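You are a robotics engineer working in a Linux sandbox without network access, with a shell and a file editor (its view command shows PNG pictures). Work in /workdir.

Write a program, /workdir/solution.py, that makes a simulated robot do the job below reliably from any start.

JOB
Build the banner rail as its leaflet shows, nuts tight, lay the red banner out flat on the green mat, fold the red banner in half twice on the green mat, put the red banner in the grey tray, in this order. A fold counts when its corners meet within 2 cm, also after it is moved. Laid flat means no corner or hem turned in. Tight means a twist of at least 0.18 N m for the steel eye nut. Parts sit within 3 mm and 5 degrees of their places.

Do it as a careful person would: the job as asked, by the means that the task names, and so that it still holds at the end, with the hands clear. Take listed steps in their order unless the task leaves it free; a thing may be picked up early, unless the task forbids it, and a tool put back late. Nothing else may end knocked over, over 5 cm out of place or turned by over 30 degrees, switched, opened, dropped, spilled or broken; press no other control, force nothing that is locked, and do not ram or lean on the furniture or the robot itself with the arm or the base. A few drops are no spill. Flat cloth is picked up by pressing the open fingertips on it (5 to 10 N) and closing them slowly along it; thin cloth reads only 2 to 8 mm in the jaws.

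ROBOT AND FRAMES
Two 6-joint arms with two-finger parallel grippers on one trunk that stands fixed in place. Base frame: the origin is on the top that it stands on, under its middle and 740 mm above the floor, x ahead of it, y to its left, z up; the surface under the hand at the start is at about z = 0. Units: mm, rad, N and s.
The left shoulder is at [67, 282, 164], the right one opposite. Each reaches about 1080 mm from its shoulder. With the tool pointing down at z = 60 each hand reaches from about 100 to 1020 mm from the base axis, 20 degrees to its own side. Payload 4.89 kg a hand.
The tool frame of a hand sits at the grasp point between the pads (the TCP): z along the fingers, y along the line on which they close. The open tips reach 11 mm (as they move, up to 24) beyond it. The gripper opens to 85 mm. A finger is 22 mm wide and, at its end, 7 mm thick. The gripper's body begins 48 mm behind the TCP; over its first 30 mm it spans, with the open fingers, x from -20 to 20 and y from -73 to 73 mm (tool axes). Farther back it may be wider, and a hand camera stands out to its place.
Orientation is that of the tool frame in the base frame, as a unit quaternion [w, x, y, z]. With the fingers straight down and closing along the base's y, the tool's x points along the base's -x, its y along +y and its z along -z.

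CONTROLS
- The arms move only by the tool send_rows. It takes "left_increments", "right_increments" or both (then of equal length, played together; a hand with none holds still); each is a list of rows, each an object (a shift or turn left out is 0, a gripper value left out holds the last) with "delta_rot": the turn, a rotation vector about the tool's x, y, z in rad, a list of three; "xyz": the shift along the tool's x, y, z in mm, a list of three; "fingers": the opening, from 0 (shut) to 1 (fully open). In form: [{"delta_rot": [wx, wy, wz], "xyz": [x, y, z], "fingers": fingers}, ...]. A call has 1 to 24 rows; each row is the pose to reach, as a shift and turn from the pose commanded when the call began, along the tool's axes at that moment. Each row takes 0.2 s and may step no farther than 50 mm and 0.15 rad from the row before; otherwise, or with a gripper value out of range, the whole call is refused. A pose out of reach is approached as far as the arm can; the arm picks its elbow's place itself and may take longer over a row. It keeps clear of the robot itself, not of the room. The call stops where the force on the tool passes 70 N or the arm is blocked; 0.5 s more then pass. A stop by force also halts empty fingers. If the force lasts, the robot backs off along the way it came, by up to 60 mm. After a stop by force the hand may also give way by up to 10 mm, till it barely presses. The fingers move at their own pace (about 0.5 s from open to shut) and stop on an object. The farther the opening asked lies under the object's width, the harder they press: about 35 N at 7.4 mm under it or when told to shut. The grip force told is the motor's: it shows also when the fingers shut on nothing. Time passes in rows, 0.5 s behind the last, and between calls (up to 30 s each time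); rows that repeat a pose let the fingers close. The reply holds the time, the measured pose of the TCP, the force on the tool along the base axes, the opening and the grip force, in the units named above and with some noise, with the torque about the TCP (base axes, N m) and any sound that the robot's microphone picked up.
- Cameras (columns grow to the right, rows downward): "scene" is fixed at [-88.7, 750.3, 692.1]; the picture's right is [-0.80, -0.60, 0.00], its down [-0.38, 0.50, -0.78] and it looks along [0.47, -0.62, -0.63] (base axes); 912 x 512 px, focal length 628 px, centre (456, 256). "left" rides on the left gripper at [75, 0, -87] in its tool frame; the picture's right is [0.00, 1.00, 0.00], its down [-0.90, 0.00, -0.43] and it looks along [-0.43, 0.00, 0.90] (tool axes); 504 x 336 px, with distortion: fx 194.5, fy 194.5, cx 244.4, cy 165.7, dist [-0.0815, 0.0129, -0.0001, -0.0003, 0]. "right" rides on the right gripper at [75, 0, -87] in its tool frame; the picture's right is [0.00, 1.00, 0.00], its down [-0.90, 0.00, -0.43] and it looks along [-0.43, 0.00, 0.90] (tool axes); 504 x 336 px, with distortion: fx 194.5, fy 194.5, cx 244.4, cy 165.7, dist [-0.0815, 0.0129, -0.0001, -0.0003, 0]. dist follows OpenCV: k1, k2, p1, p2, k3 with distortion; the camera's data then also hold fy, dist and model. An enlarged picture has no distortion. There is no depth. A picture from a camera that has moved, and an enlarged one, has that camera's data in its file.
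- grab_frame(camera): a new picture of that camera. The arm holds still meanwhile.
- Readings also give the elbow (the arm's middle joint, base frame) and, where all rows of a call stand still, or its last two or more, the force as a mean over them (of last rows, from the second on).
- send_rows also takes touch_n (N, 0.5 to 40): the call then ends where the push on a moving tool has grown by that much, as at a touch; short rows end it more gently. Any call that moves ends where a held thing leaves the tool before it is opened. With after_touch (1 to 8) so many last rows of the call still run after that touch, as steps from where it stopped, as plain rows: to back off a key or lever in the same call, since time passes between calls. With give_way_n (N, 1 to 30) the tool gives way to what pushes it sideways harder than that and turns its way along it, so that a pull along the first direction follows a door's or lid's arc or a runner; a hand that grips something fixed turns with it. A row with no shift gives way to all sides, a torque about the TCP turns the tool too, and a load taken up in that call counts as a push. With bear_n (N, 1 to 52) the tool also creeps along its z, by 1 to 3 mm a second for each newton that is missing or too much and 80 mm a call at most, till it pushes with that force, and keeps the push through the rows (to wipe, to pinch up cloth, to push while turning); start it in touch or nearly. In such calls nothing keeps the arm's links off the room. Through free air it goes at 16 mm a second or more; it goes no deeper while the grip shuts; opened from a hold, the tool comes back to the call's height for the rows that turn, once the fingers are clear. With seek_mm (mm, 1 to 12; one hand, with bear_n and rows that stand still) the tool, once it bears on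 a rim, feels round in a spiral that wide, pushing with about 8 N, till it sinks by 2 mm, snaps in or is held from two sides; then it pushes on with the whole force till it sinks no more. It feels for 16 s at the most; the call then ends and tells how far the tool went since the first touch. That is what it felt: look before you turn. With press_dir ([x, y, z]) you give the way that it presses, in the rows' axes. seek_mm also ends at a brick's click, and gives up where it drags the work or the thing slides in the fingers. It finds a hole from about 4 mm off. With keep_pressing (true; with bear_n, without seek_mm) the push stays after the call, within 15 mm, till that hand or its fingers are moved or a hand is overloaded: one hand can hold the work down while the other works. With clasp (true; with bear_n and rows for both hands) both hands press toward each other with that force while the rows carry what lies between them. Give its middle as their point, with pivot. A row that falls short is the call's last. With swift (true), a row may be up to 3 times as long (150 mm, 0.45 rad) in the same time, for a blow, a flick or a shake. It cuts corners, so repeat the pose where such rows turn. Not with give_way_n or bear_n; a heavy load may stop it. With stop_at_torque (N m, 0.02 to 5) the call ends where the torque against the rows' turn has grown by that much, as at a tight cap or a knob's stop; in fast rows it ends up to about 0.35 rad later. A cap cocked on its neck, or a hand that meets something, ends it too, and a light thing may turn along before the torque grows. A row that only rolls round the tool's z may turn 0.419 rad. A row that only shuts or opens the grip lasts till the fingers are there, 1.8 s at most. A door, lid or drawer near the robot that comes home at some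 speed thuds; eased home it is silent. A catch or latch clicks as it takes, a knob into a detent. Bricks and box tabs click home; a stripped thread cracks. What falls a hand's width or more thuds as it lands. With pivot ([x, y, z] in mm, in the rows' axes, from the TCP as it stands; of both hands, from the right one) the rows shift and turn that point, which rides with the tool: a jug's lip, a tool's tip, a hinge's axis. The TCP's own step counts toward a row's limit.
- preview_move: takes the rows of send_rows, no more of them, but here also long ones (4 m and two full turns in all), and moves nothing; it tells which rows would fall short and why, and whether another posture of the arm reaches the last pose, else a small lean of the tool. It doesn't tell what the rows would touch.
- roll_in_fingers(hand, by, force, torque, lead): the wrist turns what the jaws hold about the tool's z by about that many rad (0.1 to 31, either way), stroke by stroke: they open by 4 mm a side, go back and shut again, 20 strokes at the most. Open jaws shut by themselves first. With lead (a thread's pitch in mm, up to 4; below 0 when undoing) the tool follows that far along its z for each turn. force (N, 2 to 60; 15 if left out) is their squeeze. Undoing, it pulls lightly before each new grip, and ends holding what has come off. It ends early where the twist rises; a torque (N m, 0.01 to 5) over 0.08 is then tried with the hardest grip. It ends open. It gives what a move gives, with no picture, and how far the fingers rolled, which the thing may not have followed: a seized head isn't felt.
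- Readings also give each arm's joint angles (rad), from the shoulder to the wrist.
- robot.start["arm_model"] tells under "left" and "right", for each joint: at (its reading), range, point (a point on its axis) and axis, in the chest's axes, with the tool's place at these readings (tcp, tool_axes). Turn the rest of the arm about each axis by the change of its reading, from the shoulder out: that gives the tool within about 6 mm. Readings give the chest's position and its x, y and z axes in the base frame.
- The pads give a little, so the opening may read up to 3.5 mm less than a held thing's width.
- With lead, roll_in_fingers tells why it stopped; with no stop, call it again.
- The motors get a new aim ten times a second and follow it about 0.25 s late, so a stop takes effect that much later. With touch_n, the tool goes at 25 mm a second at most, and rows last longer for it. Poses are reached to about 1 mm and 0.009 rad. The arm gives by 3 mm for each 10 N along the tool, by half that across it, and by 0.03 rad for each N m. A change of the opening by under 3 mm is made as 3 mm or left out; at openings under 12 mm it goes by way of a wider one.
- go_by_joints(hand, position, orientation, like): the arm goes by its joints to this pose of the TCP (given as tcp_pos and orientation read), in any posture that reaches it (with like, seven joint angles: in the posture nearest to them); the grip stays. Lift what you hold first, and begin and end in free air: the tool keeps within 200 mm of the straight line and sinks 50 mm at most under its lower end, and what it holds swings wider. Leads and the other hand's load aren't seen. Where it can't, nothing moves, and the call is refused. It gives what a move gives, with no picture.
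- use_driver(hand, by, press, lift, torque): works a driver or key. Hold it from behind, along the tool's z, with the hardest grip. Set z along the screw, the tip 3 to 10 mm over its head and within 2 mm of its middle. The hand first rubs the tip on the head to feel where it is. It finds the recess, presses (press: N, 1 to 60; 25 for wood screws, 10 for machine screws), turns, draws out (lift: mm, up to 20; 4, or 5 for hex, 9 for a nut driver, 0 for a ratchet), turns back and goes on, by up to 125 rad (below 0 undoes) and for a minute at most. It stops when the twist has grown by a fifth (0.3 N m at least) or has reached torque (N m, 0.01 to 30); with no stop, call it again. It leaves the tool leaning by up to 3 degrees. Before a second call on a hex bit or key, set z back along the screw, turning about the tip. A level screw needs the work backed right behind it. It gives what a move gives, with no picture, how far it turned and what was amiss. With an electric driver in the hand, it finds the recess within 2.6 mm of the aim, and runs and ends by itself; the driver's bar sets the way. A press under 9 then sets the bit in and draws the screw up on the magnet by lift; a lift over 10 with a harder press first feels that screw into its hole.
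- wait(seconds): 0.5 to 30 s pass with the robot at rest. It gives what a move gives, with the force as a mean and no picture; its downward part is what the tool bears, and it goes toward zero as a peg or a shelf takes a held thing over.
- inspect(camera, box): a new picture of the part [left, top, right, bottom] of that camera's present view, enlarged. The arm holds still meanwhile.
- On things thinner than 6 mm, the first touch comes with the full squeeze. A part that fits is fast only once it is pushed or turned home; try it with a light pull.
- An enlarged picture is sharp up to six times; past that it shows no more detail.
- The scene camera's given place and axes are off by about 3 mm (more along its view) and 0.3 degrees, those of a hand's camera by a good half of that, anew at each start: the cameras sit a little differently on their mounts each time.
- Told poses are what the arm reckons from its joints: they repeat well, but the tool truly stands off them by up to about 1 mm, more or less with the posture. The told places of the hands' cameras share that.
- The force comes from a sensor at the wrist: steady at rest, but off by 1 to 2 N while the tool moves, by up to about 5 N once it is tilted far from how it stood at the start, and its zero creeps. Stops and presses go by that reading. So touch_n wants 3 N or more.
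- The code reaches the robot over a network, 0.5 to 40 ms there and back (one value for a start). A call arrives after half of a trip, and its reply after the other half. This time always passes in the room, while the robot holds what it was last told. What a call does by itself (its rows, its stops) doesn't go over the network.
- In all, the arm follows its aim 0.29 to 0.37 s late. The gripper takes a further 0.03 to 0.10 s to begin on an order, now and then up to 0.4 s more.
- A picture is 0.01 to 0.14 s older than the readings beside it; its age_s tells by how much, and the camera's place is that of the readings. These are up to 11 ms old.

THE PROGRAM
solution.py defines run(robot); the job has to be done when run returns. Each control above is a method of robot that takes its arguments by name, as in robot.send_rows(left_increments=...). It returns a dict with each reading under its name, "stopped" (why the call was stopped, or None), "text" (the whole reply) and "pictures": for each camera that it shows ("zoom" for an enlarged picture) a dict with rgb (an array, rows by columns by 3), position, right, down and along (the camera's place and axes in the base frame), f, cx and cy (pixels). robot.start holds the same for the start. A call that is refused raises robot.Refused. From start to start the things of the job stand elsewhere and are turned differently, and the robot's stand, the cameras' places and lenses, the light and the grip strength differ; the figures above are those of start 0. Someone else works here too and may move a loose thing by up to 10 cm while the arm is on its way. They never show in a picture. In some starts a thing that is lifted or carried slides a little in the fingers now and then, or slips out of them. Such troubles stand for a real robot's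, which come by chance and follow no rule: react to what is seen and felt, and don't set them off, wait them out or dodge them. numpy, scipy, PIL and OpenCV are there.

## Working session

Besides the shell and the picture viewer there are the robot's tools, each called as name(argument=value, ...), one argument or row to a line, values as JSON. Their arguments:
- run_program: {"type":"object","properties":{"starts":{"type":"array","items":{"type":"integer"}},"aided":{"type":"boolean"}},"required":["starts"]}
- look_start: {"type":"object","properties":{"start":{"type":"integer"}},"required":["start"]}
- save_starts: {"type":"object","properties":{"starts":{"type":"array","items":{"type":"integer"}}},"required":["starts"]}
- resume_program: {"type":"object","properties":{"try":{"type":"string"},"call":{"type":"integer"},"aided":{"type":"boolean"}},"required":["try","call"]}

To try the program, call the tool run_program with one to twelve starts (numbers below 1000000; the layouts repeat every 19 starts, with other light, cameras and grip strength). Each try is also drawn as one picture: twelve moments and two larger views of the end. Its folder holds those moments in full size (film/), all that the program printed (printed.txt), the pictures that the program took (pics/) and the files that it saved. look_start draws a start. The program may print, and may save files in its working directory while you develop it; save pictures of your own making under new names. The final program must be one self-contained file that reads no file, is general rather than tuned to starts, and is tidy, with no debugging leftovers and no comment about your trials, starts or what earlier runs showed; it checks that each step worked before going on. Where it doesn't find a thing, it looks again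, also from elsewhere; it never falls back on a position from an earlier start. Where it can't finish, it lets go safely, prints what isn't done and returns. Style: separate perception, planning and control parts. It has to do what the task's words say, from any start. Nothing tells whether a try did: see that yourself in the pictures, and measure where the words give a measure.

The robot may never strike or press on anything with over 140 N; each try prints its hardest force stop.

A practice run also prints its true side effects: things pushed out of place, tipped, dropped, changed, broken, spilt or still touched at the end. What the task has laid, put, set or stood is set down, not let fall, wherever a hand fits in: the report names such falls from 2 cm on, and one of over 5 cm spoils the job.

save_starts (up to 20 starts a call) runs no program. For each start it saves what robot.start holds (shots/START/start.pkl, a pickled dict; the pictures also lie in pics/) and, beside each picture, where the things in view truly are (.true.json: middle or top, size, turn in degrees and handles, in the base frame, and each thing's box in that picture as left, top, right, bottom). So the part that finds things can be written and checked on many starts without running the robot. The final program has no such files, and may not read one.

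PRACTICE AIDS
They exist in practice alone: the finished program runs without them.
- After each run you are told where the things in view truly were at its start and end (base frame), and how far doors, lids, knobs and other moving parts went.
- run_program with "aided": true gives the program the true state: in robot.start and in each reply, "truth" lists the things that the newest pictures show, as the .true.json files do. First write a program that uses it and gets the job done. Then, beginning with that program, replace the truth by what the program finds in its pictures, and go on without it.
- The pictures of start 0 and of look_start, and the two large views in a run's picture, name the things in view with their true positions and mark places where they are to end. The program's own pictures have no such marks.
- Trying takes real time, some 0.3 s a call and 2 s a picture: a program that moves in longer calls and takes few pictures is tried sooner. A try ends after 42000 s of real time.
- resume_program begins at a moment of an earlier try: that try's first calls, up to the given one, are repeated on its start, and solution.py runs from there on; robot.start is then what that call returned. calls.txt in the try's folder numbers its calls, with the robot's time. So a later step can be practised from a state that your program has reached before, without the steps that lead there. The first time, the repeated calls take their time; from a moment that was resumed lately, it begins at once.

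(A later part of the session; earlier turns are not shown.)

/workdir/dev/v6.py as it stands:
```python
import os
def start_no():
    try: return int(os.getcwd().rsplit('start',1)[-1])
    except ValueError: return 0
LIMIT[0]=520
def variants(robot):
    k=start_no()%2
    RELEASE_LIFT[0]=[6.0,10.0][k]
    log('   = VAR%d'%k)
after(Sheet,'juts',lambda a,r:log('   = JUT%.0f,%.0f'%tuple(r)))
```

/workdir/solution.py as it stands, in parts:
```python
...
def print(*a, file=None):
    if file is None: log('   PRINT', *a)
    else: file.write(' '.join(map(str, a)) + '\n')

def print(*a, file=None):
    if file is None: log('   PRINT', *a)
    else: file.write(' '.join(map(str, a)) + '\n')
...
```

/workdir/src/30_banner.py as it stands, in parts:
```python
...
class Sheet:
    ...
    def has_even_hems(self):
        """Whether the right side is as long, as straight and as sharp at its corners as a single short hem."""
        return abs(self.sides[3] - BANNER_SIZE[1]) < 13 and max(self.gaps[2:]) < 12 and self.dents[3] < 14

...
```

```bash
cd /workdir && sed -i 's/abs(self.sides\[3\] - BANNER_SIZE\[1\]) < 13/abs(self.sides[3] - BANNER_SIZE[1]) < 18/' src/30_banner.py && cat src/10_geometry.py src/50_arms.py src/52_eyes.py
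```

```text
import math
from collections import namedtuple

import cv2
import numpy as np
from scipy import ndimage, optimize
from scipy.spatial.transform import Rotation

# ======================================================================================
# Geometry
# ======================================================================================

UP = np.array([0.0, 0.0, 1.0])
TOOL_DOWN = np.diag([-1.0, 1.0, -1.0])
HANDS = ("left", "right")


class Failed(Exception):
    """A step of the job cannot be completed."""


class Mishap(Exception):
    """An attempt went wrong; another one may succeed."""


def vec(*values):
    return np.array(values, float)


def unit(v):
    v = np.asarray(v, float)
    return v / max(np.linalg.norm(v), 1e-9)


def norm(v):
    return float(np.linalg.norm(v))


def at_height(p, z):
    return vec(p[0], p[1], z)


def heading(v):
    return math.atan2(v[1], v[0])


def direction(angle):
    return vec(math.cos(angle), math.sin(angle))


def across(v):
    return vec(-v[1], v[0])


def wrap(angle, period=2 * math.pi):
    return (angle + period / 2) % period - period / 2


def turn(rotvec):
    return Rotation.from_rotvec(rotvec).as_matrix()


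def rotvec_of(matrix):
    return Rotation.from_matrix(matrix).as_rotvec()


def tool(yaw=0.0, pitch=0.0):
    """Tool axes, fingers down. The camera faces along yaw; pitch > 0 leans the hand that way."""
    return turn([0, 0, yaw]) @ turn([0, pitch, 0]) @ TOOL_DOWN


def other(hand):
    return "right" if hand == "left" else "left"


# The arms: base axes, the side on which the wrist is set off, and link lengths.
ARM_BASE = {"left": vec(60, 420), "right": vec(60, -420)}
WRIST_SIDE = {"left": -1.0, "right": 1.0}
WRIST_OFFSET, WRIST_TO_TCP = 133.0, 242.0


def finger_reach(opening):
    """How far the fingertips stand beyond the TCP."""
    return 24.0 - 13.0 * (opening / 85.0) ** 2.5


def arm_heading(hand, position, axes=TOOL_DOWN):
    """The direction in which the arm's plane points when its hand has this pose."""
    wrist = (position - WRIST_TO_TCP * axes[:, 2])[:2] - ARM_BASE[hand]
    return heading(wrist) - WRIST_SIDE[hand] * math.asin(min(1.0, WRIST_OFFSET / norm(wrist)))


def split_yaw(axes):
    """Returns yaw and lean (a rotation vector) with axes = Rz(yaw) turn(lean) TOOL_DOWN."""
    _, _, z, w = Rotation.from_matrix(axes @ TOOL_DOWN).as_quat()
    yaw = wrap(2 * math.atan2(z, w))
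    return yaw, rotvec_of(turn([0, 0, -yaw]) @ axes @ TOOL_DOWN)


def wrist_roll(hand, position, axes):
    return wrap(split_yaw(axes)[0] - arm_heading(hand, position, axes))


def swing_path(hand, start, end, count=12):
    """Poses between two poses that circle the arm's base and keep the wrist within its range."""
    ends = []
    for p, r in (start, end):
        offset = p[:2] - ARM_BASE[hand]
        bearing = wrap(heading(offset) + WRIST_SIDE[hand] * 0.6) - WRIST_SIDE[hand] * 0.6
        facing = bearing + wrap(arm_heading(hand, p, r) - bearing)
        ends.append(np.r_[bearing, norm(offset), p[2], facing + wrist_roll(hand, p, r), split_yaw(r)[1]])
    poses = []
    for k in range(1, count + 1):
        v = ends[0] + (ends[1] - ends[0]) * k / count
        poses.append((at_height(ARM_BASE[hand] + v[1] * direction(v[0]), v[2]),
                      turn([0, 0, v[3]]) @ turn(v[4:]) @ TOOL_DOWN))
    return poses


def leveled(axes):
    return tool(split_yaw(axes)[0])

# ======================================================================================
# Control: the two arms
# ======================================================================================

class Arms:
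    """Moves the hands to poses in the base frame and keeps the newest readings."""

    ROWS = 24
    GIVE = 0.4  # mm for each newton along the tool

    def __init__(self, robot):
        self.robot = robot
        self.state = robot.start
        self.leaflet = None
        self.aim = {hand: (self.position(hand), self.axes(hand)) for hand in HANDS}

    def call(self, control, **arguments):
        try:
            reply = getattr(self.robot, control)(**arguments)
        except self.robot.Refused as refusal:
            raise Mishap(f"the robot refused {control}: {refusal}") from refusal
        if "left_tcp_pos" in reply:
            self.state = reply
        return reply

    def position(self, hand):
        return np.array(self.state[hand + "_tcp_pos"], float)

    def axes(self, hand):
        w, x, y, z = self.state[hand + "_orientation"]
        return Rotation.from_quat([x, y, z, w]).as_matrix()

    def width(self, hand):
        return float(self.state[hand + "_width"])

    def force(self, hand):
        return np.array(self.state.get(hand + "_mean force", self.state[hand + "_ft_force"]), float)

    def twist(self, hand):
        return float(self.state[hand + "_ft_torque"][2])

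    def joints(self, hand):
        return np.array(self.state[hand + "_joint angles"], float)

    def rows(self, hand, poses):
        """The rows for poses (position, axes, opening or None), counted from the commanded pose."""
        p0, r0 = self.aim[hand]
        return [{"xyz": (r0.T @ (p - p0)).tolist(), "delta_rot": rotvec_of(r0.T @ r).tolist(),
                 **({} if opening is None else {"fingers": float(np.clip(opening / 85.0, 0, 1))})}
                for p, r, opening in poses]

    def note_aim(self, hand, asked, stopped, pressing):
        """Keeps track of the commanded pose, which stops and presses move away from the pose asked."""
        (p, r), force = (self.position(hand), self.axes(hand)), self.force(hand)
        if stopped or norm(p - asked[0]) > 2.5 + self.GIVE * norm(force) + 100 * pressing:
            asked = (p, r)
        if pressing:
            self.aim[hand] = (asked[0] + r[:, 2] * ((p - self.GIVE * force - asked[0]) @ r[:, 2]), asked[1])
        else:
            trust = 0.25 * (norm(force) < 2.5)
            self.aim[hand] = (asked[0] + trust * (p - asked[0]), asked[1] @ turn(trust * rotvec_of(asked[1].T @ r)))

    def play(self, tracks, **options):
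        """Runs equally long lists of (position, axes, opening or None), one pose a row."""
        for first in range(0, len(next(iter(tracks.values()))), self.ROWS):
            parts = {hand: poses[first:first + self.ROWS] for hand, poses in tracks.items()}
            reply = self.call("send_rows", **{hand + "_increments": self.rows(hand, poses)
                                              for hand, poses in parts.items()}, **options)
            for hand, poses in parts.items():
                self.note_aim(hand, poses[-1], reply["stopped"], "bear_n" in options)
            if reply["stopped"] or any(norm(self.aim[hand][0] - poses[-1][0]) > 2 for hand, poses in parts.items()):
                break
        return reply

    def follow(self, stages, step=48.0, swing=0.145, **options):
        """Passes through stages, each {hand: (position, axes, opening)}; None keeps a value."""
        hands = [hand for hand in HANDS if any(hand in stage for stage in stages)]
        now = dict(self.aim)
        tracks = {hand: [] for hand in hands}
        for stage in stages:
            legs = {}
            for hand in hands:
                p0, r0 = now[hand]
                p, r, opening = (tuple(stage.get(hand, ())) + (None,) * 3)[:3]
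                now[hand] = (p0 if p is None else np.asarray(p, float), r0 if r is None else r)
                legs[hand] = (p0, r0, now[hand][0] - p0, rotvec_of(r0.T @ now[hand][1]), opening)
            pace = stage.get("step", step)
            count = max([stage.get("rows", 1)] + [
                math.ceil(max(norm(leg[2]) / pace, norm(leg[3]) / swing) - 1e-6) for leg in legs.values()])
            for hand, (p0, r0, shift, rotation, opening) in legs.items():
                tracks[hand] += [(p0 + shift * k / count, r0 @ turn(rotation * k / count), opening)
                                 for k in range(1, count + 1)]
        if max([step] + [stage.get("step", 0) for stage in stages]) > 50 or swing > 0.15:
            options["swift"] = True
        return self.play(tracks, **options)

    def move(self, hand, position=None, axes=None, opening=None, **options):
        return self.follow([{hand: (position, axes, opening)}], **options)

    def shift(self, hand, offset, opening=None, **options):
        return self.move(hand, self.aim[hand][0] + offset, None, opening, **options)

    def roll(self, hand, angle, pace, **options):
        """Turns a hand about its own axis, by pace a row."""
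        (p, r), count = self.aim[hand], max(2, math.ceil(abs(angle) / pace))
        return self.play({hand: [(p, r @ turn(UP * angle * k / count), None) for k in range(1, count + 1)]}, **options)

    def route(self, hand, goal, clearance):
        return plan_route(hand, self.aim[hand], goal, clearance, self.leaflet)

    def travel(self, goals, clearance=140.0, step=90.0, swing=0.3, opening=None):
        """Takes hands to {hand: (position, axes)} in arcs, no lower than clearance on the way."""
        routes = {hand: self.route(hand, goal, clearance) for hand, goal in goals.items()}
        costs = {hand: np.cumsum([0.0] + [
            max(norm(b[0] - a[0]) / step, norm(rotvec_of(a[1].T @ b[1])) / swing, 1e-4)
            for a, b in zip(route, route[1:])]) for hand, route in routes.items()}
        count = math.ceil(max(cost[-1] for cost in costs.values()) + 0.8)
        shares = np.cumsum([0.6] + [1.0] * (count - 2) + [0.6])[:count]
        tracks = {}
        for hand, route in routes.items():
            marks = np.interp(shares / shares[-1] * costs[hand][-1], costs[hand], np.arange(len(route)))
            tracks[hand] = []
            for mark in marks:
                k = min(int(mark), len(route) - 2)
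                (p0, r0), (p1, r1), part = route[k], route[k + 1], mark - k
                tracks[hand].append((p0 + (p1 - p0) * part, r0 @ turn(rotvec_of(r0.T @ r1) * part), opening))
        stopped = self.play(tracks, **({"swift": True} if step > 48 or swing > 0.145 else {}))["stopped"]
        if stopped:
            raise Mishap(f"a move was cut short: {stopped}")
        if 6 < max(norm(self.position(hand) - goal[0]) for hand, goal in goals.items()) < 40:
            self.follow([goals])
        for hand, goal in goals.items():
            self.expect_at(hand, goal[0])

    def expect_at(self, hand, position, tolerance=10.0):
        if norm(self.position(hand) - position) > tolerance:
            raise Mishap(f"the {hand} hand did not get where it was sent")

    def edge_aside(self, hand):
        """Shifts a hand that is up against the robot itself, the first way that is free; tells whether one was."""
        position, axes = self.aim[hand]
        outward = at_height(unit((position - WRIST_TO_TCP * axes[:, 2])[:2] - ARM_BASE[hand]), 0)
        for way in (outward, vec(1, 0, 0), vec(0, SIDE[hand], 0), -outward, vec(0, -SIDE[hand], 0)):
            if self.can_follow(hand, [(position + 25 * way, axes)]):
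                self.shift(hand, 25 * way)
                return True
        return False

    def can_follow(self, hand, poses):
        rows = self.rows(hand, [(p, r, None) for p, r in poses])
        return self.call("preview_move", **{hand + "_increments": rows})["text"].startswith("every row")

# ======================================================================================
# Control: looking round
# ======================================================================================

class Eyes:
    """Takes pictures with the hand cameras."""

    def __init__(self, arms):
        self.arms = arms
        self.mount = {hand: np.zeros(6) for hand in HANDS}
        self.sample = {hand: (self.whole(hand), arms.position(hand), arms.axes(hand)) for hand in HANDS}

    def whole(self, hand):
        return View(self.arms.call("grab_frame", camera=hand)["pictures"][hand], self.mount[hand])

    def pixels_of(self, hand, points):
        """Where points lie in the hand camera's present view."""
        view, position, axes = self.sample[hand]
        return view.project((points - self.arms.position(hand)) @ self.arms.axes(hand) @ axes.T + position)

    def enlarge(self, hand, points):
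        pixels = self.pixels_of(hand, np.array(points, float))
        size = np.array(self.sample[hand][0].rgb.shape[1::-1])
        low = np.clip(pixels.min(0), 0, size - 40)
        high = np.clip(pixels.max(0), low + 30, size)
        picture = self.arms.call("inspect", camera=hand, box=[*low.tolist(), *high.tolist()])["pictures"]["zoom"]
        return View(picture, self.mount[hand])

    def area(self, hand, centre, half, z=0.0):
        return self.enlarge(hand, [at_height(centre + half * vec(i, j), z) for i in (-1, 1) for j in (-1, 1)])

    def spot(self, hand, point, radius):
        return self.enlarge(hand, circle(point, UP, radius, radius / 2)[:, :3])


PART_RADII = {"flat spacer": 9.0, "tipped spacer": 11.0, "lying nut": 20.0, "standing nut": 15.0}


class Scene:
    """What has been seen on the table; posts are the tops of mounted nuts, missed the grasps that failed."""

    def __init__(self):
        self.mat = self.rail = self.strip = self.leaflet = self.tray = self.overview = None
        self.parts, self.studs, self.posts, self.missed = [], [], [], []

    def floor_at(self, xy):
        return MAT_TOP if self.mat.outside(xy) < 0 else 0.0

    def covered(self):
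        """The ground that the rail in its cradle and the loose strip take up."""
        boxes = [Box(self.rail.xy, self.rail.angle, RAIL_SIZE + (16, 16))] if self.rail else []
        return boxes + ([Box(self.strip.xy, self.strip.angle, STRIP_SIZE)] if self.strip else [])

    def hand_room(self, position, axes, opening):
        """How far a hand that stands on the table stays from the leaflet, the finished rail and the tray's rim."""
        body, tips = (position + points @ axes.T for points in (HAND_CORNERS, fingertip_corners(opening + 16)))
        gaps = [leaflet_clearance(self.leaflet, position, axes), body[:, 2].min() - MAT_TOP]
        if self.rail:
            cradle = self.covered()[0]
            gaps += [np.maximum(cradle.outside(body), body[:, 2] - 85).min(), cradle.outside(tips).min()]
        if self.tray:
            gaps += [np.maximum(self.tray.outside(body), body[:, 2] - TRAY_RIM).min() - 4,
                     max(self.tray.outside(tips).min(), -self.tray.outside(tips).max() - 4)]
        return min(gaps)

    def ground_room(self, points):
        """How far points on the table lie from what stands round the mat."""
        boxes = self.covered() + [box for box in (self.leaflet, self.tray) if box]
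        return np.min([box.outside(points) for box in boxes], 0)

    def rail_is_clear_of(self, part):
        return self.rail is None or self.rail.outside(part.xy) > 0

    def room_at(self, points, wanted):
        """How far the points are from all things but the wanted one."""
        gaps = [box.outside(points).min() for box in self.covered() if norm(box.xy - wanted.xy) > 10]
        gaps += [np.linalg.norm(points[:, :2] - part.xy, axis=1).min() - PART_RADII[part.kind]
                 for part in self.parts if norm(part.xy - wanted.xy) > 15]
        return min(gaps, default=100.0)

    def forget(self, xy):
        self.parts = [part for part in self.parts if norm(part.xy - xy) > 22]

    def note(self, part):
        self.forget(part.xy)
        self.parts.append(part)

    def free_spot(self, size):
        """A bare box on the mat, as near to the rail as can be; its long side lies across the mat."""
        plan = Plan(self.overview, self.mat.xy, MAT_SIZE / 2, MAT_TOP, 3.0, self.mat.angle)
        taken = plan.xy[morph(plan.colours()[0] > 0.2, cv2.MORPH_OPEN, 1)]
        taken = np.vstack([taken.reshape(-1, 2)] + [part.xy for part in self.parts])
        spots = []
        for along in np.arange(-220, 221, 20):
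            for side in (0, 40, -40, 80, -80) if size[0] < 150 else (0,):
                box = Box(self.mat.point(along, side), self.mat.angle - math.pi / 2, size)
                room = min([30.0, *box.outside(taken)])
                reach = min(reach_margin(hand, at_height(box.xy, 30), TOOL_DOWN) for hand in HANDS)
                spots.append((norm(box.xy - self.rail.xy) - 20 * room - 5 * min(reach, 40), box))
        return min(spots, key=lambda spot: spot[0])[1]
```

```bash
cd /workdir && cat src/60_rail.py; sed -n 290,340p src/70_cloth.py
```

```text
# ======================================================================================
# Control: handling the parts of the kit
# ======================================================================================

LEFT_PARK = (at_height(ARM_BASE["left"] + 480 * direction(2.25), 350), tool(2.25))
RIGHT_STANDBY = (vec(380, -330, 300), tool(0))
OVERVIEW = (vec(345, 0, 440), tool(0))
# Poses from which the table is searched, each with the areas (middle, half size) enlarged from there.
SEARCHES = (
    ((vec(450, 170, 360), tool(0)), ((380, 350, 105, 210), (560, 350, 105, 210), (430, -30, 160, 200))),
    ((vec(230, 170, 360), tool(math.pi, -0.15)), ((210, 350, 105, 210), (30, 300, 105, 200), (140, -30, 160, 200))),
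    ((vec(330, 260, 300), tool(math.pi / 2, -0.15)), ((160, 400, 180, 130), (480, 400, 180, 130), (330, 200, 250, 100))),
    ((vec(400, -300, 360), tool(0)), ((380, -300, 170, 250), (380, -600, 170, 150))),
)


class Bench:
    """Finds, takes and sets down the parts of the kit, and keeps the idle arm out of the way."""

    def __init__(self, arms, eyes, scene):
        self.arms, self.eyes, self.scene = arms, eyes, scene
        self.held = None

    def clear_for(self, hand):
        idle = other(hand)
        pose = LEFT_PARK if idle == "left" else RIGHT_STANDBY
        if norm(self.arms.position(idle) - pose[0]) > 30:
            self.arms.travel({idle: pose}, 200)

    def reach(self, hand, position, axes, clearance=140.0, **options):
        self.arms.travel({hand: (position, axes)}, clearance, **options)

    def overview(self):
        for shift in (vec(0, 0, 0), vec(40, -120, 30), vec(-40, 60, 30)):
            self.arms.travel({"left": LEFT_PARK, "right": (OVERVIEW[0] + shift, OVERVIEW[1])},
                             340 if self.scene.mat is None else 200)
            view = self.eyes.whole("right")
            mat = find_mat([view])
            if mat:
                self.scene.overview, self.scene.mat = view, mat
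                self.scene.leaflet = self.arms.leaflet = find_leaflet(view, mat)
                self.scene.tray = find_tray(view, beside(mat), vec(260, 200))
                return
        raise Failed("the green mat was not found")

    def search(self, enough, strip_is_loose=False):
        """Looks over the table, pose by pose, until enough() holds."""
        scene, views = self.scene, []
        self.clear_for("right")
        scene.parts = []
        for pose, areas in SEARCHES:
            self.arms.travel({"right": pose}, 200)
            new = [(self.eyes.area("right", vec(x, y), vec(dx, dy)), vec(x, y), vec(dx, dy)) for x, y, dx, dy in areas]
            views += [view for view, _, _ in new]
            if strip_is_loose:
                if not scene.studs:
                    scene.rail = find_bar(views, RAIL_TOP, RAIL_SIZE, True) or scene.rail
                scene.strip = find_strip(views)
                if scene.strip:
                    scene.strip.floor = scene.floor_at(scene.strip.xy)
            covered = [Box(box.xy, box.angle, box.size + 14) for box in scene.covered()]
            for view, centre, half in new:
                for xy in find_specks(view, centre, half + 25, covered, scene.posts):
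                    if all(norm(xy - part.xy) > 25 for part in scene.parts):
                        part = fit_part(self.eyes.spot("right", at_height(xy, 10), 40), xy, scene.floor_at(xy))
                        if part and scene.rail_is_clear_of(part):
                            scene.note(part)
            if len(views) > 3 * strip_is_loose and enough():
                return True
        return False

    def calibrate(self):
        """Measures how the right camera sits on its hand, by turning it over the mat's grid."""
        for _ in range(2):
            spot, pictures = at_height(self.scene.free_spot((60, 60)).xy, MAT_TOP), []
            for roll, height, aside in ((-2.3, 80, 0), (-0.75, 45, 0), (0.8, 80, 0), (2.35, 45, 0), (2.35, 170, 60)):
                yaw = arm_heading("right", spot) + roll
                self.reach("right", spot + at_height(direction(yaw) * aside, height), tool(yaw), 0 if pictures else 200)
                pictures.append(self.eyes.spot("right", spot, 30).picture)
            mount, disagreement = calibrate_mount(pictures, spot)
            if disagreement < 0.8:
                self.eyes.mount["right"] = mount
                return
            self.overview()

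    def look_down(self, point, radius):
        """A picture from close above with the right hand, which leans where it cannot stand upright."""
        self.clear_for("right")
        yaw = heading(point[:2] - ARM_BASE["right"])
        for yaw, pitch in ((0.0, 0.0), (yaw, -0.3), (yaw, -0.6)):
            axes = tool(yaw, pitch)
            position = point + at_height(direction(yaw) * 20, 0) - 75 * axes[:, 2]
            if reach_margin("right", position, axes) > 5 and norm(position[:2] - ARM_BASE["left"]) > 190:
                break
        self.reach("right", position, axes, 120)
        return self.eyes.spot("right", point, radius)

    def choose_grasp(self, part):
        for grasp in grasp_options(part, self.scene)[:60]:
            route = self.arms.route(grasp.hand, (grasp.hover, grasp.axes), 140.0)
            self.clear_for(grasp.hand)
            if self.arms.can_follow(grasp.hand, route[1:] + [(grasp.position, grasp.axes)]):
                return grasp
        self.scene.forget(part.xy)
        raise Mishap(f"no hand reaches the {part.kind}")

    def check_from_hover(self, grasp):
        """The part as seen from above the grasp."""
        part = grasp.part
        view = self.eyes.spot(grasp.hand, at_height(part.xy, part.floor + 10), 38)
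        if part.kind == "strip":
            seen = fit_outline(view, strip_sides(part.floor), part.xy, 6, part.angle + vec(-0.03, 0, 0.03))
            aside = abs((seen.xy - part.xy) @ across(direction(part.angle)))
            seen = part if seen.score > 0.3 and aside < (1.5 if grasp.is_plain() else 6) else None
        else:
            self.scene.forget(part.xy)
            seen = fit_part(view, part.xy, part.floor)
            if seen:
                self.scene.note(seen)
        if seen is None:
            self.scene.parts = []
            raise Mishap(f"the {part.kind} is no longer where it was seen")
        return seen

    def take(self, part):
        """Grips and lifts a part; returns the grasp."""
        for _ in range(3):
            grasp = self.choose_grasp(part)
            self.reach(grasp.hand, grasp.hover, grasp.axes, opening=grasp.hold.opening)
            seen = self.check_from_hover(grasp)
            if seen.kind == part.kind and norm(seen.xy - part.xy) < 10 and (
                    part.kind == "flat spacer" or abs(math.sin(seen.angle - part.angle)) < 0.35):
                return self.grip(grasp.renewed(seen))
            part = seen
        raise Mishap(f"the {part.kind} looks different at each look")

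    def grip(self, grasp):
        arms, hand = self.arms, grasp.hand
        arms.move(hand, grasp.position - 36 * grasp.axes[:, 2], grasp.axes)
        arms.move(hand, grasp.position, grasp.axes, touch_n=8)
        if norm(arms.position(hand) - grasp.position) < 3:
            arms.move(hand, opening=0)
            if self.holds(grasp):
                grasp.position, grasp.axes = arms.position(hand), arms.axes(hand)
                self.held = grasp
                self.scene.forget(grasp.part.xy)
                arms.move(hand, grasp.position + 8 * UP - 25 * grasp.axes[:, 2], step=20)
                self.expect_held()
                return grasp
        self.scene.missed.append(grasp)
        self.let_go(hand, grasp.hold.opening + 4)
        raise Mishap(f"the fingers missed the {grasp.part.kind}")

    def holds(self, grasp):
        return -3.6 < self.arms.width(grasp.hand) - grasp.hold.width < 1.5

    def expect_held(self):
        if not self.holds(self.held):
            raise Mishap(f"the {self.held.part.kind} slipped")

    def lower(self, hand, position, touch_n=5.0):
        """Goes straight down to a touch, a little past the position at most; returns how far above it ended."""
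        self.arms.move(hand, position - 3 * UP, touch_n=touch_n)
        return self.arms.position(hand)[2] - position[2]

    def let_go(self, hand, opening):
        self.arms.move(hand, opening=opening)
        self.arms.shift(hand, -50 * self.arms.axes(hand)[:, 2])
        if self.held and self.held.hand == hand:
            self.held = None

    def set_aside(self):
        """Puts the held part on a bare spot of the mat, turned so that the right hand takes it easily."""
        grasp = self.held
        part, hand = grasp.part, grasp.hand
        spot = self.scene.free_spot(STRIP_SIZE + 20 if part.kind == "strip" else (70, 70))
        turns = np.arange(0, 6, math.pi / 3) if part.kind == "flat spacer" else spot.angle - part.angle + vec(0, math.pi)
        poses = []
        for turned in turns:
            axes = turn(UP * turned) @ (leaned(grasp.axes, grasp.towards, -0.9) if part.kind == "tipped spacer" else grasp.axes)
            offset = axes @ grasp.axes.T @ (grasp.position - at_height(part.xy, part.floor + 7))
            position = at_height(spot.xy, MAT_TOP + 7) + offset
            cramped = max(0.0, 30 - reach_margin(hand, position, axes))
            poses.append((abs(wrist_roll(hand, position, axes)) + cramped, turned, position, axes))
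        _, turned, position, axes = min(poses, key=lambda pose: pose[0])
        self.clear_for(hand)
        self.reach(hand, position + 16 * UP, axes, 130 if self.scene.posts else 95, step=60)
        self.expect_held()
        self.lower(hand, position - 5 * UP, 4.0)
        placed = Sighting(spot.xy, part.angle + turned, 1.0, part.kind.replace("tipped", "flat"), MAT_TOP)
        if part.kind == "strip":
            self.scene.strip = placed
        else:
            self.scene.note(placed)
        self.let_go(hand, grasp.hold.opening + 6)

    def drag_aside(self, strip):
        """Presses on the strip and draws it away from the rail; from the groove beside the mat it goes lengthwise."""
        arms, rail = self.arms, self.scene.rail
        along, side = rail.local(strip.xy)
        position, axes = by_tips(at_height(strip.xy, STRIP_THICKNESS), tool(rail.angle))
        self.clear_for("right")
        self.reach("right", position + STUD_TOP * UP, axes, opening=0)
        in_groove = self.lower("right", position, 4.0) < 1 and self.scene.mat.outside(strip.xy) < 20
        goal = rail.point(-200, side) if in_groove else rail.point(along, side + math.copysign(45, side))
        arms.shift("right", at_height(goal - strip.xy, 0), step=norm(goal - strip.xy) / 18, bear_n=8)
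        arms.move("right", arms.position("right") + 60 * UP)

    def stand_up(self):
        """Hands a lying nut to the left hand, which holds it by its eye and stands it on the mat."""
        arms, grasp, part = self.arms, self.held, self.held.part
        foot, axis, _ = part_frame(part.kind, part.xy, part.angle, part.floor)
        eye_in_hand = grasp.axes.T @ (foot + EYE_HEIGHT * axis - grasp.position) * (1, 0, 1)
        axis_in_hand = unit(grasp.axes.T @ axis * (1, 0, 1))
        spot = self.scene.free_spot((70, 70)).xy
        side = 1 if axis_in_hand[0] < 0 else -1
        giving = tool(side * math.pi / 2, -side * 0.93)
        axis = giving @ axis_in_hand
        taking = np.c_[-1 * vec(1, 0, 0), np.cross(axis, vec(1, 0, 0)), -axis]
        meeting = at_height(spot, 150)
        self.reach("right", meeting - giving @ eye_in_hand, giving, 140, step=70)
        self.expect_held()
        arms.travel({"left": (meeting + 75 * axis, taking)}, 300, opening=26)
        arms.move("left", arms.position("right") + arms.axes("right") @ eye_in_hand + 16 * axis, taking, step=25)
        arms.move("left", opening=0)
        taken = Grasp(Sighting(spot, 0.0, 1.0, "standing nut", MAT_TOP), HOLDS["standing nut"][0], "left", 0.0)
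        if not self.holds(taken):
            self.let_go("left", 30)
            raise Mishap("the left hand missed the nut's eye")
        self.let_go("right", 40)
        self.held = taken
        arms.move("right", at_height(spot + vec(0, -260), 220), tool(side * math.pi / 2, -side * 0.3), step=70, swing=0.2)
        arms.move("left", taken.position + 12 * UP, taken.axes, step=35)
        self.expect_held()
        self.lower("left", taken.position - 10 * UP, 4.0)
        self.scene.note(taken.part)
        self.let_go("left", 26)

    def recover(self):
        """After a mishap: sets down what is still held, and forgets places that may have changed."""
        arms, grasp = self.arms, self.held
        if grasp and self.holds(grasp):
            try:
                self.set_aside()
            except Mishap:
                self.lower(grasp.hand, at_height(arms.position(grasp.hand), 26), 4.0)
        if self.held:
            self.let_go(grasp.hand, grasp.hold.opening + 6)
            self.scene.parts = []


# ======================================================================================
# Control: building the rail
# ======================================================================================

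STRIP_TOP = RAIL_TOP + STRIP_THICKNESS
WRIST_RANGE = 2.85
THREAD_OVERRUN = 0.1  # the thread takes whole half turns and this much more; the eyes end along the rail
THREAD_PITCH, SNUG_TORQUE, TIGHT_TORQUE = 1.0, 0.13, 0.33


class RailBuilder:
    """Puts the strip, the spacers and the eye nuts on the rail's studs, as the leaflet shows."""

    def __init__(self, arms, eyes, scene, bench):
        self.arms, self.eyes, self.scene, self.bench = arms, eyes, scene, bench
        self.home = []

    def build(self):
        self.find_kit()
        self.bench.calibrate()
        self.achieve(self.fit_strip, self.has_strip, "the strip is not on the rail")
        for index in range(2):
            self.achieve(lambda: self.fit_spacer(index), lambda: self.has_spacer(index), "a spacer is not on its stud")
        for index in range(2):
            self.achieve(lambda: self.fit_nut(index), lambda: len(self.scene.posts) > index, "an eye nut is not tight")

    def achieve(self, step, is_done, complaint):
        """Repeats a step until its result is seen."""
        for attempt in range(12):
            try:
                if attempt and is_done():
                    return
                step()
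            except Mishap as mishap:
                print("trying again:", mishap)
                self.bench.recover()
        raise Failed(complaint)

    def find_kit(self):
        if not self.bench.search(lambda: self.scene.rail and self.scene.strip, strip_is_loose=True):
            raise Failed("the rail and its strip were not both found")

    def look_at_stud(self, xy, foot):
        """Where the stud near xy stands, and whether the strip and a spacer are on it."""
        view = self.bench.look_down(at_height(xy, STUD_TOP - 10), 32)
        seen = fit_outline(view, stud(foot), xy, 9, blur=0.6)
        if seen.score < 0.25:
            raise Mishap("a stud was not seen")
        light = max(shade_round(view, at_height(seen.xy + side * 22 * self.scene.rail.basis[0], STRIP_TOP), 4.0)[1]
                    for side in (-1, 1))
        return seen.xy, light < 0.28, is_white(view, Sighting(seen.xy, 0.0, 1.0, "flat spacer", STRIP_TOP))

    def measure_rail(self, foot):
        """Measures both studs; tells whether the strip lies on them."""
        looks = [self.look_at_stud(self.scene.rail.point(s * STUD_OFFSET), foot) for s in (-1, 1)]
        span = looks[1][0] - looks[0][0]
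        if abs(norm(span) - 2 * STUD_OFFSET) > 2:
            raise Mishap("the studs were not seen clearly")
        self.scene.studs = [look[0] for look in looks]
        self.home = self.home or list(self.scene.studs)
        self.scene.rail = Box(np.mean(self.scene.studs, 0), heading(span), RAIL_SIZE)
        return all(look[1] for look in looks)

    def measure_strip(self):
        strip, holes = self.scene.strip, []
        for angle in (strip.angle, strip.angle + math.pi):
            hole = at_height(strip.xy + STUD_OFFSET * direction(angle), strip.floor + STRIP_THICKNESS)
            view = self.bench.look_down(hole, 43)
            holes.append(fit_outline(view, strip_end(strip.floor), hole[:2], 9, angle + vec(-0.04, 0, 0.04), 0.6))
        span = holes[0].xy - holes[1].xy
        if min(hole.score for hole in holes) < 0.25 or abs(norm(span) - 2 * STUD_OFFSET) > 2.5:
            raise Mishap("the strip's holes were not seen")
        return Sighting((holes[0].xy + holes[1].xy) / 2, heading(span), 1.0, "strip", strip.floor)

    def fit_strip(self):
        """Puts the strip on the studs; one that cannot be gripped as it lies is only drawn aside."""
        bench, scene = self.bench, self.scene
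        if scene.strip is None:
            self.find_kit()
        cradle, half = scene.covered()[0], STRIP_SIZE[0] / 2 * direction(scene.strip.angle)
        if scene.strip.kind != "strip" or cradle.outside(scene.strip.xy) < 30:
            return bench.drag_aside(scene.strip)
        leaning = cradle.outside(scene.strip.xy + np.outer(np.linspace(-1, 1, 13), half)).min() < 12
        if leaning or not bench.choose_grasp(scene.strip).is_plain():
            bench.take(scene.strip)
            bench.set_aside()
        scene.studs = []
        self.measure_rail(RAIL_TOP)
        grasp = bench.take(self.measure_strip())
        self.thread_on(scene.rail.xy, RAIL_TOP, wrap(scene.rail.angle - grasp.part.angle, math.pi))
        bench.let_go("right", grasp.hold.opening)

    def has_strip(self):
        self.scene.strip = None
        try:
            return self.measure_rail(STRIP_TOP)
        except Mishap:
            return False

    def thread_on(self, xy, seat, turned):
        """Lowers the held part, turned by this angle, over the studs until its underside is at the seat."""
        arms, bench, grasp = self.arms, self.bench, self.bench.held
        offset = grasp.axes.T @ (at_height(grasp.part.xy, grasp.part.floor) - grasp.position) * (1, 0, 1)
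        axes = turn(UP * turned) @ grasp.axes
        seated = at_height(xy, seat) - axes @ offset
        above = seated + (STUD_TOP + 3 - seat) * UP
        bench.reach("right", above + 8 * UP, axes, above[2] + (40 if self.scene.posts else 15), step=60)
        arms.move("right", above, axes, step=12)
        bench.expect_held()
        if bench.lower("right", seated) > 1.3 and bench.holds(grasp):
            arms.roll("right", 0, 1, bear_n=8, seek_mm=3)
        if not bench.holds(grasp) or not -4 < arms.position("right")[2] - seated[2] < 2.2:
            arms.move("right", at_height(arms.position("right"), above[2] + 10), step=15)
            raise Mishap(f"the {grasp.part.kind} did not go on")

    def fetch(self, kind, lying):
        """Gets a part of this kind into the right hand, upright; returns the grasp."""
        bench, scene = self.bench, self.scene

        def wanted():
            return [part for part in scene.parts if part.kind in (kind, lying)]

        for _ in range(4):
            if not wanted() and not bench.search(wanted):
                raise Failed(f"no {kind.split()[1]} was found")
            grasp = bench.take(min(wanted(), key=lambda part: (part.kind != kind, norm(part.xy - scene.mat.xy))))
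            if grasp.is_plain() and grasp.part.kind == kind:
                return grasp
            if grasp.is_plain() and grasp.part.kind == "lying nut":
                bench.stand_up()
            else:
                bench.set_aside()
        raise Mishap(f"no {kind} is in the hand")

    def fit_spacer(self, index):
        grasp = self.fetch("flat spacer", "tipped spacer")
        self.thread_on(self.scene.studs[index], STRIP_TOP, -grasp.yaw)
        self.bench.let_go("right", grasp.hold.opening)

    def has_spacer(self, index):
        self.scene.studs[index], _, seen = self.look_at_stud(self.scene.studs[index], STRIP_TOP + SPACER_HEIGHT)
        return seen

    def fit_nut(self, index):
        seat = STRIP_TOP + SPACER_HEIGHT
        if self.scene.posts:
            self.scene.studs[index] = self.look_at_stud(self.scene.studs[index], seat)[0]
        grasp = self.fetch("standing nut", "lying nut")
        wound = arm_heading("right", at_height(self.scene.studs[index], 90)) + WRIST_RANGE
        yaw = wound - (wound - self.scene.rail.angle - THREAD_OVERRUN) % math.pi
        self.thread_on(self.scene.studs[index], STUD_TOP - 2.2, yaw - grasp.yaw)
        self.screw_down(self.home[index])
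        self.scene.posts.append(at_height(self.home[index], seat + EYE_HEIGHT + EYE_RADIUS + EYE_WIRE))

    def screw_down(self, home):
        """Starts the thread under a light push, then turns the nut half a turn at a time until it is tight."""
        arms = self.arms
        arms.roll("right", 0, 1, bear_n=6)
        height, turned = arms.position("right")[2], WRIST_RANGE - arms.joints("right")[-1]
        arms.roll("right", turned, 0.39, bear_n=6)
        for _ in range(18):
            if not self.regrip(home, height - THREAD_PITCH * turned / (2 * math.pi)):
                break
            rest, start = arms.twist("right"), arms.joints("right")[-1]
            snug = arms.roll("right", math.pi, 0.4, bear_n=4, stop_at_torque=SNUG_TORQUE)["stopped"]
            if snug and self.tighten(rest):
                self.bench.let_go("right", 40)
                if turned < 3 * 2 * math.pi:
                    raise Failed("an eye nut jammed before it was down")
                return
            turned += arms.joints("right")[-1] - start
        self.bench.let_go("right", 40)
        raise Mishap("the nut did not come tight")

    def regrip(self, xy, height):
        """Lets the nut's eye go, turns back by half a turn and takes it again."""
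        position, axes = at_height(xy, height), leveled(self.arms.aim["right"][1])
        stages = [(position, axes, None), (None, None, 40)]
        stages += [(None, axes @ turn(UP * -math.pi * k / 2)) for k in (1, 2)] + [(None, None, 0)]
        self.arms.follow([{"right": stage} for stage in stages], swing=0.42)
        return self.bench.holds(self.bench.held)

    def tighten(self, rest):
        """Turns on slowly; tells whether the full twist was reached before the wrist ran out of room."""
        arms = self.arms
        while arms.joints("right")[-1] < 2.9:
            twist = arms.twist("right") - rest
            if twist < -0.06:
                arms.roll("right", 0.07, 0.04)
            elif twist > TIGHT_TORQUE - 0.04 or arms.roll("right", min(0.7, 3.0 - arms.joints("right")[-1]), 0.03,
                                                         stop_at_torque=TIGHT_TORQUE - twist)["stopped"]:
                return True
        return False
    def fetch_back(self, cloth):
        """Has the left hand take a banner that lies beyond the right one's reach; it is then laid on the mat."""
        pinch = heap_pinch("left", cloth, self.scene)
        if pinch is None:
            raise Failed("the banner lies out of reach")
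        self.pinch([pinch], cloth, 14)
        raise Mishap("the banner lay beyond the right hand's reach")

    def draw_out(self, pinch, middle):
        """Lifts the banner until it hangs free, and draws it along the mat as it comes down."""
        mat = self.scene.mat
        change, top = pinch.turn_to_partner(mat), on_mat(mat, 0, 220)
        stages = [{"right": aloft("right", at_height(xy, height), pinch.yaw - change * share)}
                  for xy, height, share in ((middle, 200, 2 / 3), ((middle + top) / 2, 400, 1 / 3), (top, 490, 0))]
        self.fingers.carry(stages[:2] + [{**stages[2], "rows": 5}, {"rows": 3}], step=60, swing=0.3)
        self.fingers.carry([{"right": aloft("right", at_height(on_mat(mat, 0, left), height), pinch.yaw)}
                            for left, height in ((195, 470), (-30, 270), (-240, 75))], step=45)

    def let_go_of(self, pinch):
        self.arms.follow([{"right": aloft("right", at_height(self.fingers.tips("right"), 18), pinch.yaw)},
                          {"right": (None, None, 44), "rows": 2}], step=30)

    def look_from_left(self, middle, half):
        mat = self.scene.mat
        self.arms.travel({"left": (at_height(on_mat(mat, -25, 120), 310), tool(ahead_of(mat)))}, 200, opening=44)
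        if not self.fingers.holds("right"):
            raise Mishap("the banner slipped out of the right hand")
        return find_cloth(self.eyes.area("left", middle, half), mat, middle, half)

    def take_opposite_corner(self):
        """Pinches the trailing end with the left hand."""
        held = self.fingers.tips("right")
        for attempt in range(3):
            cloth = self.look_from_left(on_mat(self.scene.mat, 0, 110), vec(170, 230))
            tips = [tip for tip in (cloth.tips() if cloth else []) if norm(tip.xy - held[:2]) > 270]
            if not tips:
                return None
            tip = max(tips, key=lambda tip: norm(tip.xy - held[:2]) + 12 * cornerness(tip))
            toward = unit(held[:2] - tip.xy)
            legs = sorted(tip.legs, key=lambda leg: -min(leg.length, 80) - 20 * leg.along @ toward)
            pinch = leg_pinch("left", cloth, tip, legs, self.scene, 6 * attempt)
            if pinch and self.fingers.pinch([pinch], cloth, 9):
                pinch.pull_along(toward)
                return pinch
        return None

    def take_next_corner(self, first):
        """Pinches, with the left hand, a corner on top that has a long hem in common with the right hand's."""
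        mat, held = self.scene.mat, self.fingers.tips("right")[:2]
        for attempt in range(2):
            cloth = self.look_from_left(on_mat(mat, -10, 40), vec(190, 260))
```

```bash
cd /workdir && sed -i "/RELEASE_LIFT/d" dev/v6.py && cat src/*.py > solution.py && python - <<'EOF'
import ast,re,collections
s=open('solution.py').read(); t=ast.parse(s)
defs=[]
for n in ast.walk(t):
    if isinstance(n,(ast.FunctionDef,ast.ClassDef)): defs.append(n.name)
for n in t.body:
    if isinstance(n,ast.Assign):
        for x in ast.walk(n.targets[0]):
            if isinstance(x,ast.Name): defs.append(x.id)
    if isinstance(n,ast.ClassDef):
        for m in n.body:
            if isinstance(m,ast.Assign):
                for x in ast.walk(m.targets[0]):
                    if isinstance(x,ast.Name): defs.append(x.id)
print('once only:',[d for d in set(defs) if len(re.findall(r'\b%s\b'%d,s))<2])
attrs=collections.Counter(n.attr for n in ast.walk(t) if isinstance(n,ast.Attribute) and isinstance(n.ctx,ast.Load))
print('stored never loaded:',{n.attr for n in ast.walk(t) if isinstance(n,ast.Attribute) and isinstance(n.ctx,ast.Store) and not attrs[n.attr]})
for f in ast.walk(t):
    if isinstance(f,ast.FunctionDef):
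        loads={x.id for x in ast.walk(f) if isinstance(x,ast.Name) and isinstance(x.ctx,ast.Load)}
        st={x.id for x in ast.walk(f) if isinstance(x,ast.Name) and isinstance(x.ctx,ast.Store)}|{a.arg for a in f.args.args}
        u=st-loads-{'_','self'}
        if u: print('unused in',f.name,u)
L=s.split('\n'); print(len(L),'lines; >120:',sum(len(l)>120 for l in L),'>130:',[(i+1,len(l)) for i,l in enumerate(L) if len(l)>130])
EOF
head -12 solution.py; grep -n "open(\|print(" solution.py
```

```text
once only: []
stored never loaded: set()
unused in find_specks {'light'}
unused in shape {'angle'}
unused in shape {'eye'}
unused in shape {'eye'}
2724 lines; >120: 39 >130: [(1199, 142), (1216, 132), (1276, 131), (1277, 136), (2562, 134), (2633, 132)]
import math
from collections import namedtuple

import cv2
import numpy as np
from scipy import ndimage, optimize
from scipy.spatial.transform import Rotation

# ======================================================================================
# Geometry
# ======================================================================================

788:    def is_open(self):
1947:                print("trying again:", mishap)
2304:        if not (sheet.is_open() and self.smooth(sheet) or self.by_hem(sheet)):
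2663:                print("trying again:", mishap)
2706:        print("the hands are not clear:", trouble)
2721:        print(f"not done: {undone} ({trouble})")
2723:        print("done: the rail is built and the banner lies folded in the tray")
```

```bash
cd /workdir && cat src/20_vision.py | head -60; cat src/40_grasps.py | head -70
```

```text
# ======================================================================================
# Perception: cameras, top views and outline fitting
# ======================================================================================

FINGER_LINE = 0.13
TABLE_WARMTH, WARMTH_SPAN = 0.43, 0.48


def hue(rgb):
    """About 0 for grey and for the table, below -0.5 for the mat, above 0.3 for the banner."""
    logs = np.log(rgb.astype(np.float32) + 4)
    return logs[..., 0] + logs[..., 2] - 2 * logs[..., 1]


def warmth(rgb):
    logs = np.log(rgb.astype(np.float32) + 4)
    return logs[..., 0] - logs[..., 2]


def lightness(rgb):
    return np.log(rgb.astype(np.float32).mean(-1) + 4)


def disc(radius):
    size = 2 * max(1, int(round(radius))) + 1
    return cv2.getStructuringElement(cv2.MORPH_ELLIPSE, (size, size))


def morph(mask, operation, radius):
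    return cv2.morphologyEx(mask.astype(np.uint8), operation, disc(radius)) > 0


def largest(mask):
    labels, count = ndimage.label(mask)
    return labels == 1 + np.bincount(labels.ravel(), minlength=2)[1:].argmax() if count else mask


def hull(mask):
    filled = np.zeros(mask.shape, np.uint8)
    if mask.any():
        cv2.fillConvexPoly(filled, cv2.convexHull(np.argwhere(mask)[:, ::-1].astype(np.int32)), 1)
    return filled > 0


class View:
    """A picture with its camera; mount corrects the told camera pose (shift, turn; camera axes)."""

    def __init__(self, picture, mount=np.zeros(6)):
        self.picture = picture
        self.rgb = np.asarray(picture["rgb"])[:, :, :3]
        told = np.array([picture["right"], picture["down"], picture["along"]], float).T
        self.eye = np.array(picture["position"], float) + told @ mount[:3]
        self.axes = told @ turn(mount[3:])
        self.focal = vec(picture["f"], picture.get("fy", picture["f"]))
        self.centre = vec(picture["cx"], picture["cy"]) - 0.5
        self.radial = np.array(picture.get("dist", [0, 0]), float)[:2]
        self.tensors = {}

    def project(self, points):

# ======================================================================================
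# Planning: routes, and grasps for the rigid parts
# ======================================================================================

HAND_CORNERS = np.array([(x, s * y, z) for s in (-1, 1) for x, y, z in (
    (20, 73, -48), (-20, 73, -48), (100, 25, -70), (45, 45, -110), (-45, 45, -110))], float)

# A way to hold a part: where along it and how high, the hand's turn to it, the width there, the
# opening with which the fingers come down, and how far their tips stay above the floor.
Hold = namedtuple("Hold", "offset height turn width opening tips")
HOLDS = {"strip": [Hold(0, 7, 0, 28, 42, 2)],
         "flat spacer": [Hold(0, 7, 0, 18, 30, 2)],
         "tipped spacer": [Hold(0, 7, 0, 18, 30, 2)],
         "lying nut": [Hold(-16.5, 12, 0, 22, 31, 2), Hold(10, 6, 0, 28.6, 37, 1.2), Hold(1, 4, math.pi / 2, 40, 48, 0.6)],
         "standing nut": [Hold(0, EYE_HEIGHT, 0, 6, 24, 17)]}


def fingertip_corners(opening):
    return np.array([(x, s * (opening / 2 + y), finger_reach(opening))
                     for s in (-1, 1) for x in (-11, 0, 11) for y in (0, 7)], float)


def leaflet_clearance(leaflet, position, axes, opening=50.0):
    """How far the hand stays from the leaflet's slope."""
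    if leaflet is None:
        return 100.0
    points = position + np.vstack([HAND_CORNERS, fingertip_corners(opening)]) @ axes.T
    along, side = leaflet.local(points).T
    slope = LEAFLET_SLOPE * np.minimum(LEAFLET_DEPTH / 2 - side, LEAFLET_DEPTH)
    over = (points[:, 2] - slope) / math.hypot(1, LEAFLET_SLOPE)
    return float(np.maximum(over, np.abs(along) - leaflet.size[0] / 2).min())


def plan_route(hand, start, goal, clearance, leaflet):
    """Poses from start to goal: up and away from the other arm's base, round the own one, and down."""
    ends = []
    for p, r in (start, goal):
        away = p[:2] - ARM_BASE[other(hand)]
        gate = ARM_BASE[other(hand)] + unit(away) * max(norm(away), 230.0)
        ends.append((at_height(gate if p[2] < clearance else p, max(p[2], clearance)), r))
    swing = [ends[0]] + swing_path(hand, *ends)
    lifted = [(p + UP * 1.7 * max(0.0, 25 - leaflet_clearance(leaflet, p, r)), r) for p, r in swing]
    return [start] + lifted + [goal]


def leaned(axes, towards, angle):
    return turn(at_height(across(direction(towards)), 0) * angle) @ axes


def reach_margin(hand, position, axes):
    """How far a pose lies within the ring round the arm's base in which the wrist can be."""
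    radius = norm((position - WRIST_TO_TCP * axes[:, 2])[:2] - ARM_BASE[hand])
    return min(radius - 268.0, 903.0 - radius)


class Grasp:
    """A way to take a part: yaw is the hand's heading before it leans by lean toward the heading towards."""

    def __init__(self, part, hold, hand, yaw, towards=0.0, lean=0.0):
        self.part, self.hold, self.hand, self.yaw, self.towards, self.lean = part, hold, hand, yaw, towards, lean
        self.axes = leaned(tool(yaw), towards, lean)
        corners = np.vstack([fingertip_corners(hold.opening), fingertip_corners(hold.width)]) @ self.axes.T
        aim = at_height(part.xy + hold.offset * direction(part.angle), part.floor + hold.height)
        back = (part.floor + hold.tips - corners[:, 2].min() - aim[2]) / self.axes[2, 2]
        self.position = aim + self.axes[:, 2] * back
        self.hover = self.position - 55 * self.axes[:, 2]

    def renewed(self, part):
        """The same grasp for a new sighting of the part."""
```

```bash
cd /workdir && for n in 1199 1216 1276 1277 2562 2633; do sed -n "$((n-1)),$((n+1))p" solution.py; echo ---; done; grep -n -A14 "^def find_specks" src/24_find.py; grep -n "def shape" -A2 src/22_shapes.py | head -50
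```

```text
        """Stages in which the left hand stands the corner up."""
        return [{"left": self.left(math.pi / 4, angle, self.EAR_RISE, lean)} for angle, lean in ((0.5, 0.7), (1.05, 0.8), (math.pi / 2, 0.8))]

---
        stages = []
        for angle, rise, lean, share in ((1.96, -4, 0.95, 0.3), (2.36, -12, 0.85, 0.6), (2.75, -8, 0.7, 0.9), (math.pi, 9, 0.6, 1)):
            left, right = self.left(0, angle, rise + 4 * (angle > 3), lean, 6 - 4 * (angle > 3)), self.right(0, angle, rise)
---
    def lifting(self):
        return [self.hanging(at_height(self.point(self.CLAMPED[0] + along, self.CLAMPED[1] + inward), height), -self.inward, pitch)
                for along, inward, height, pitch in ((0, 10, 60, 1.0), (10, 45, 130, 1.25), (25, 105, 200, 1.45), (40, 170, 275, 1.57))]
---
        return [self.hanging(at_height(self.point(self.CLAMPED[0] + along, self.CLAMPED[1] + inward), height), -self.inward, pitch)
                for along, inward, height, pitch in ((0, 10, 60, 1.0), (10, 45, 130, 1.25), (25, 105, 200, 1.45), (40, 170, 275, 1.57))]

---
    def clamp(self, position):
        self.arms.follow([{"right": (position,)}] + [{"right": (None, None, opening)} for opening in (65, 45, 28, 12, 0, 0)], step=25)
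        if self.arms.width("right") < 1.7:
---
            position, axes = packet.knife(*packet.CLAMPED, 2)
            arms.follow([{"right": (position, axes, packet.OPENING), "rows": 3}, {"right": (position - 70 * axes[:, 2],)}], step=25)
            raise Mishap("the right hand did not get all four layers")
---
87:def find_specks(view, centre, half, covered, posts):
88-    """Places of small things that stand out from the table or the mat, clear of covered boxes and of posts."""
89-    plan = Plan(view, centre, half, 6.0, 1.0)
90-    hues, grey, light = plan.colours()
91-    mat, table = hues < -0.4, (np.abs(hues) < 0.25) & (np.abs(grey) < 0.3)
92-    ground = morph(plan.seen & (mat | table), cv2.MORPH_OPEN, 4)
93-    banner = morph(morph(hues > 0.35, cv2.MORPH_OPEN, 4), cv2.MORPH_DILATE, 8)
94-    inside = morph(hull(ground), cv2.MORPH_ERODE, 3) & ~banner
95-    for box in covered:
96-        inside &= box.outside(plan.xy) > 0
97-    for base in ARM_BASE.values():
98-        inside &= np.linalg.norm(plan.xy - base, axis=-1) > 85
99-    for top in posts:
100-        shadow = np.zeros(inside.shape, np.uint8)
101-        cv2.line(shadow, *map(tuple, plan.cast([at_height(top, RAIL_TOP), top]).tolist()), 1, 44)
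18:    def shape(eye, xy, angle):
19-        top = at_height(xy, STUD_TOP)
20-        return np.vstack([cylinder(eye, at_height(xy, foot_z), top - 0.7 * UP, 3.0, gap=0.4),
--
27:    def shape(eye, xy, angle):
28-        hole, along = at_height(xy, floor + STRIP_THICKNESS), at_height(direction(angle), 0)
29-        side, end = np.cross(UP, along) * STRIP_SIZE[1] / 2, hole + along * (STRIP_SIZE[0] / 2 - STUD_OFFSET)
--
36:    def shape(eye, xy, angle):
37-        middle, along = at_height(xy, floor + STRIP_THICKNESS), at_height(direction(angle), 0)
38-        side = np.cross(UP, along) * STRIP_SIZE[1] / 2
--
79:    def shape(eye, xy, angle):
80-        foot, axis, side = part_frame(kind, xy, angle, floor)
81-        if "nut" in kind:
```

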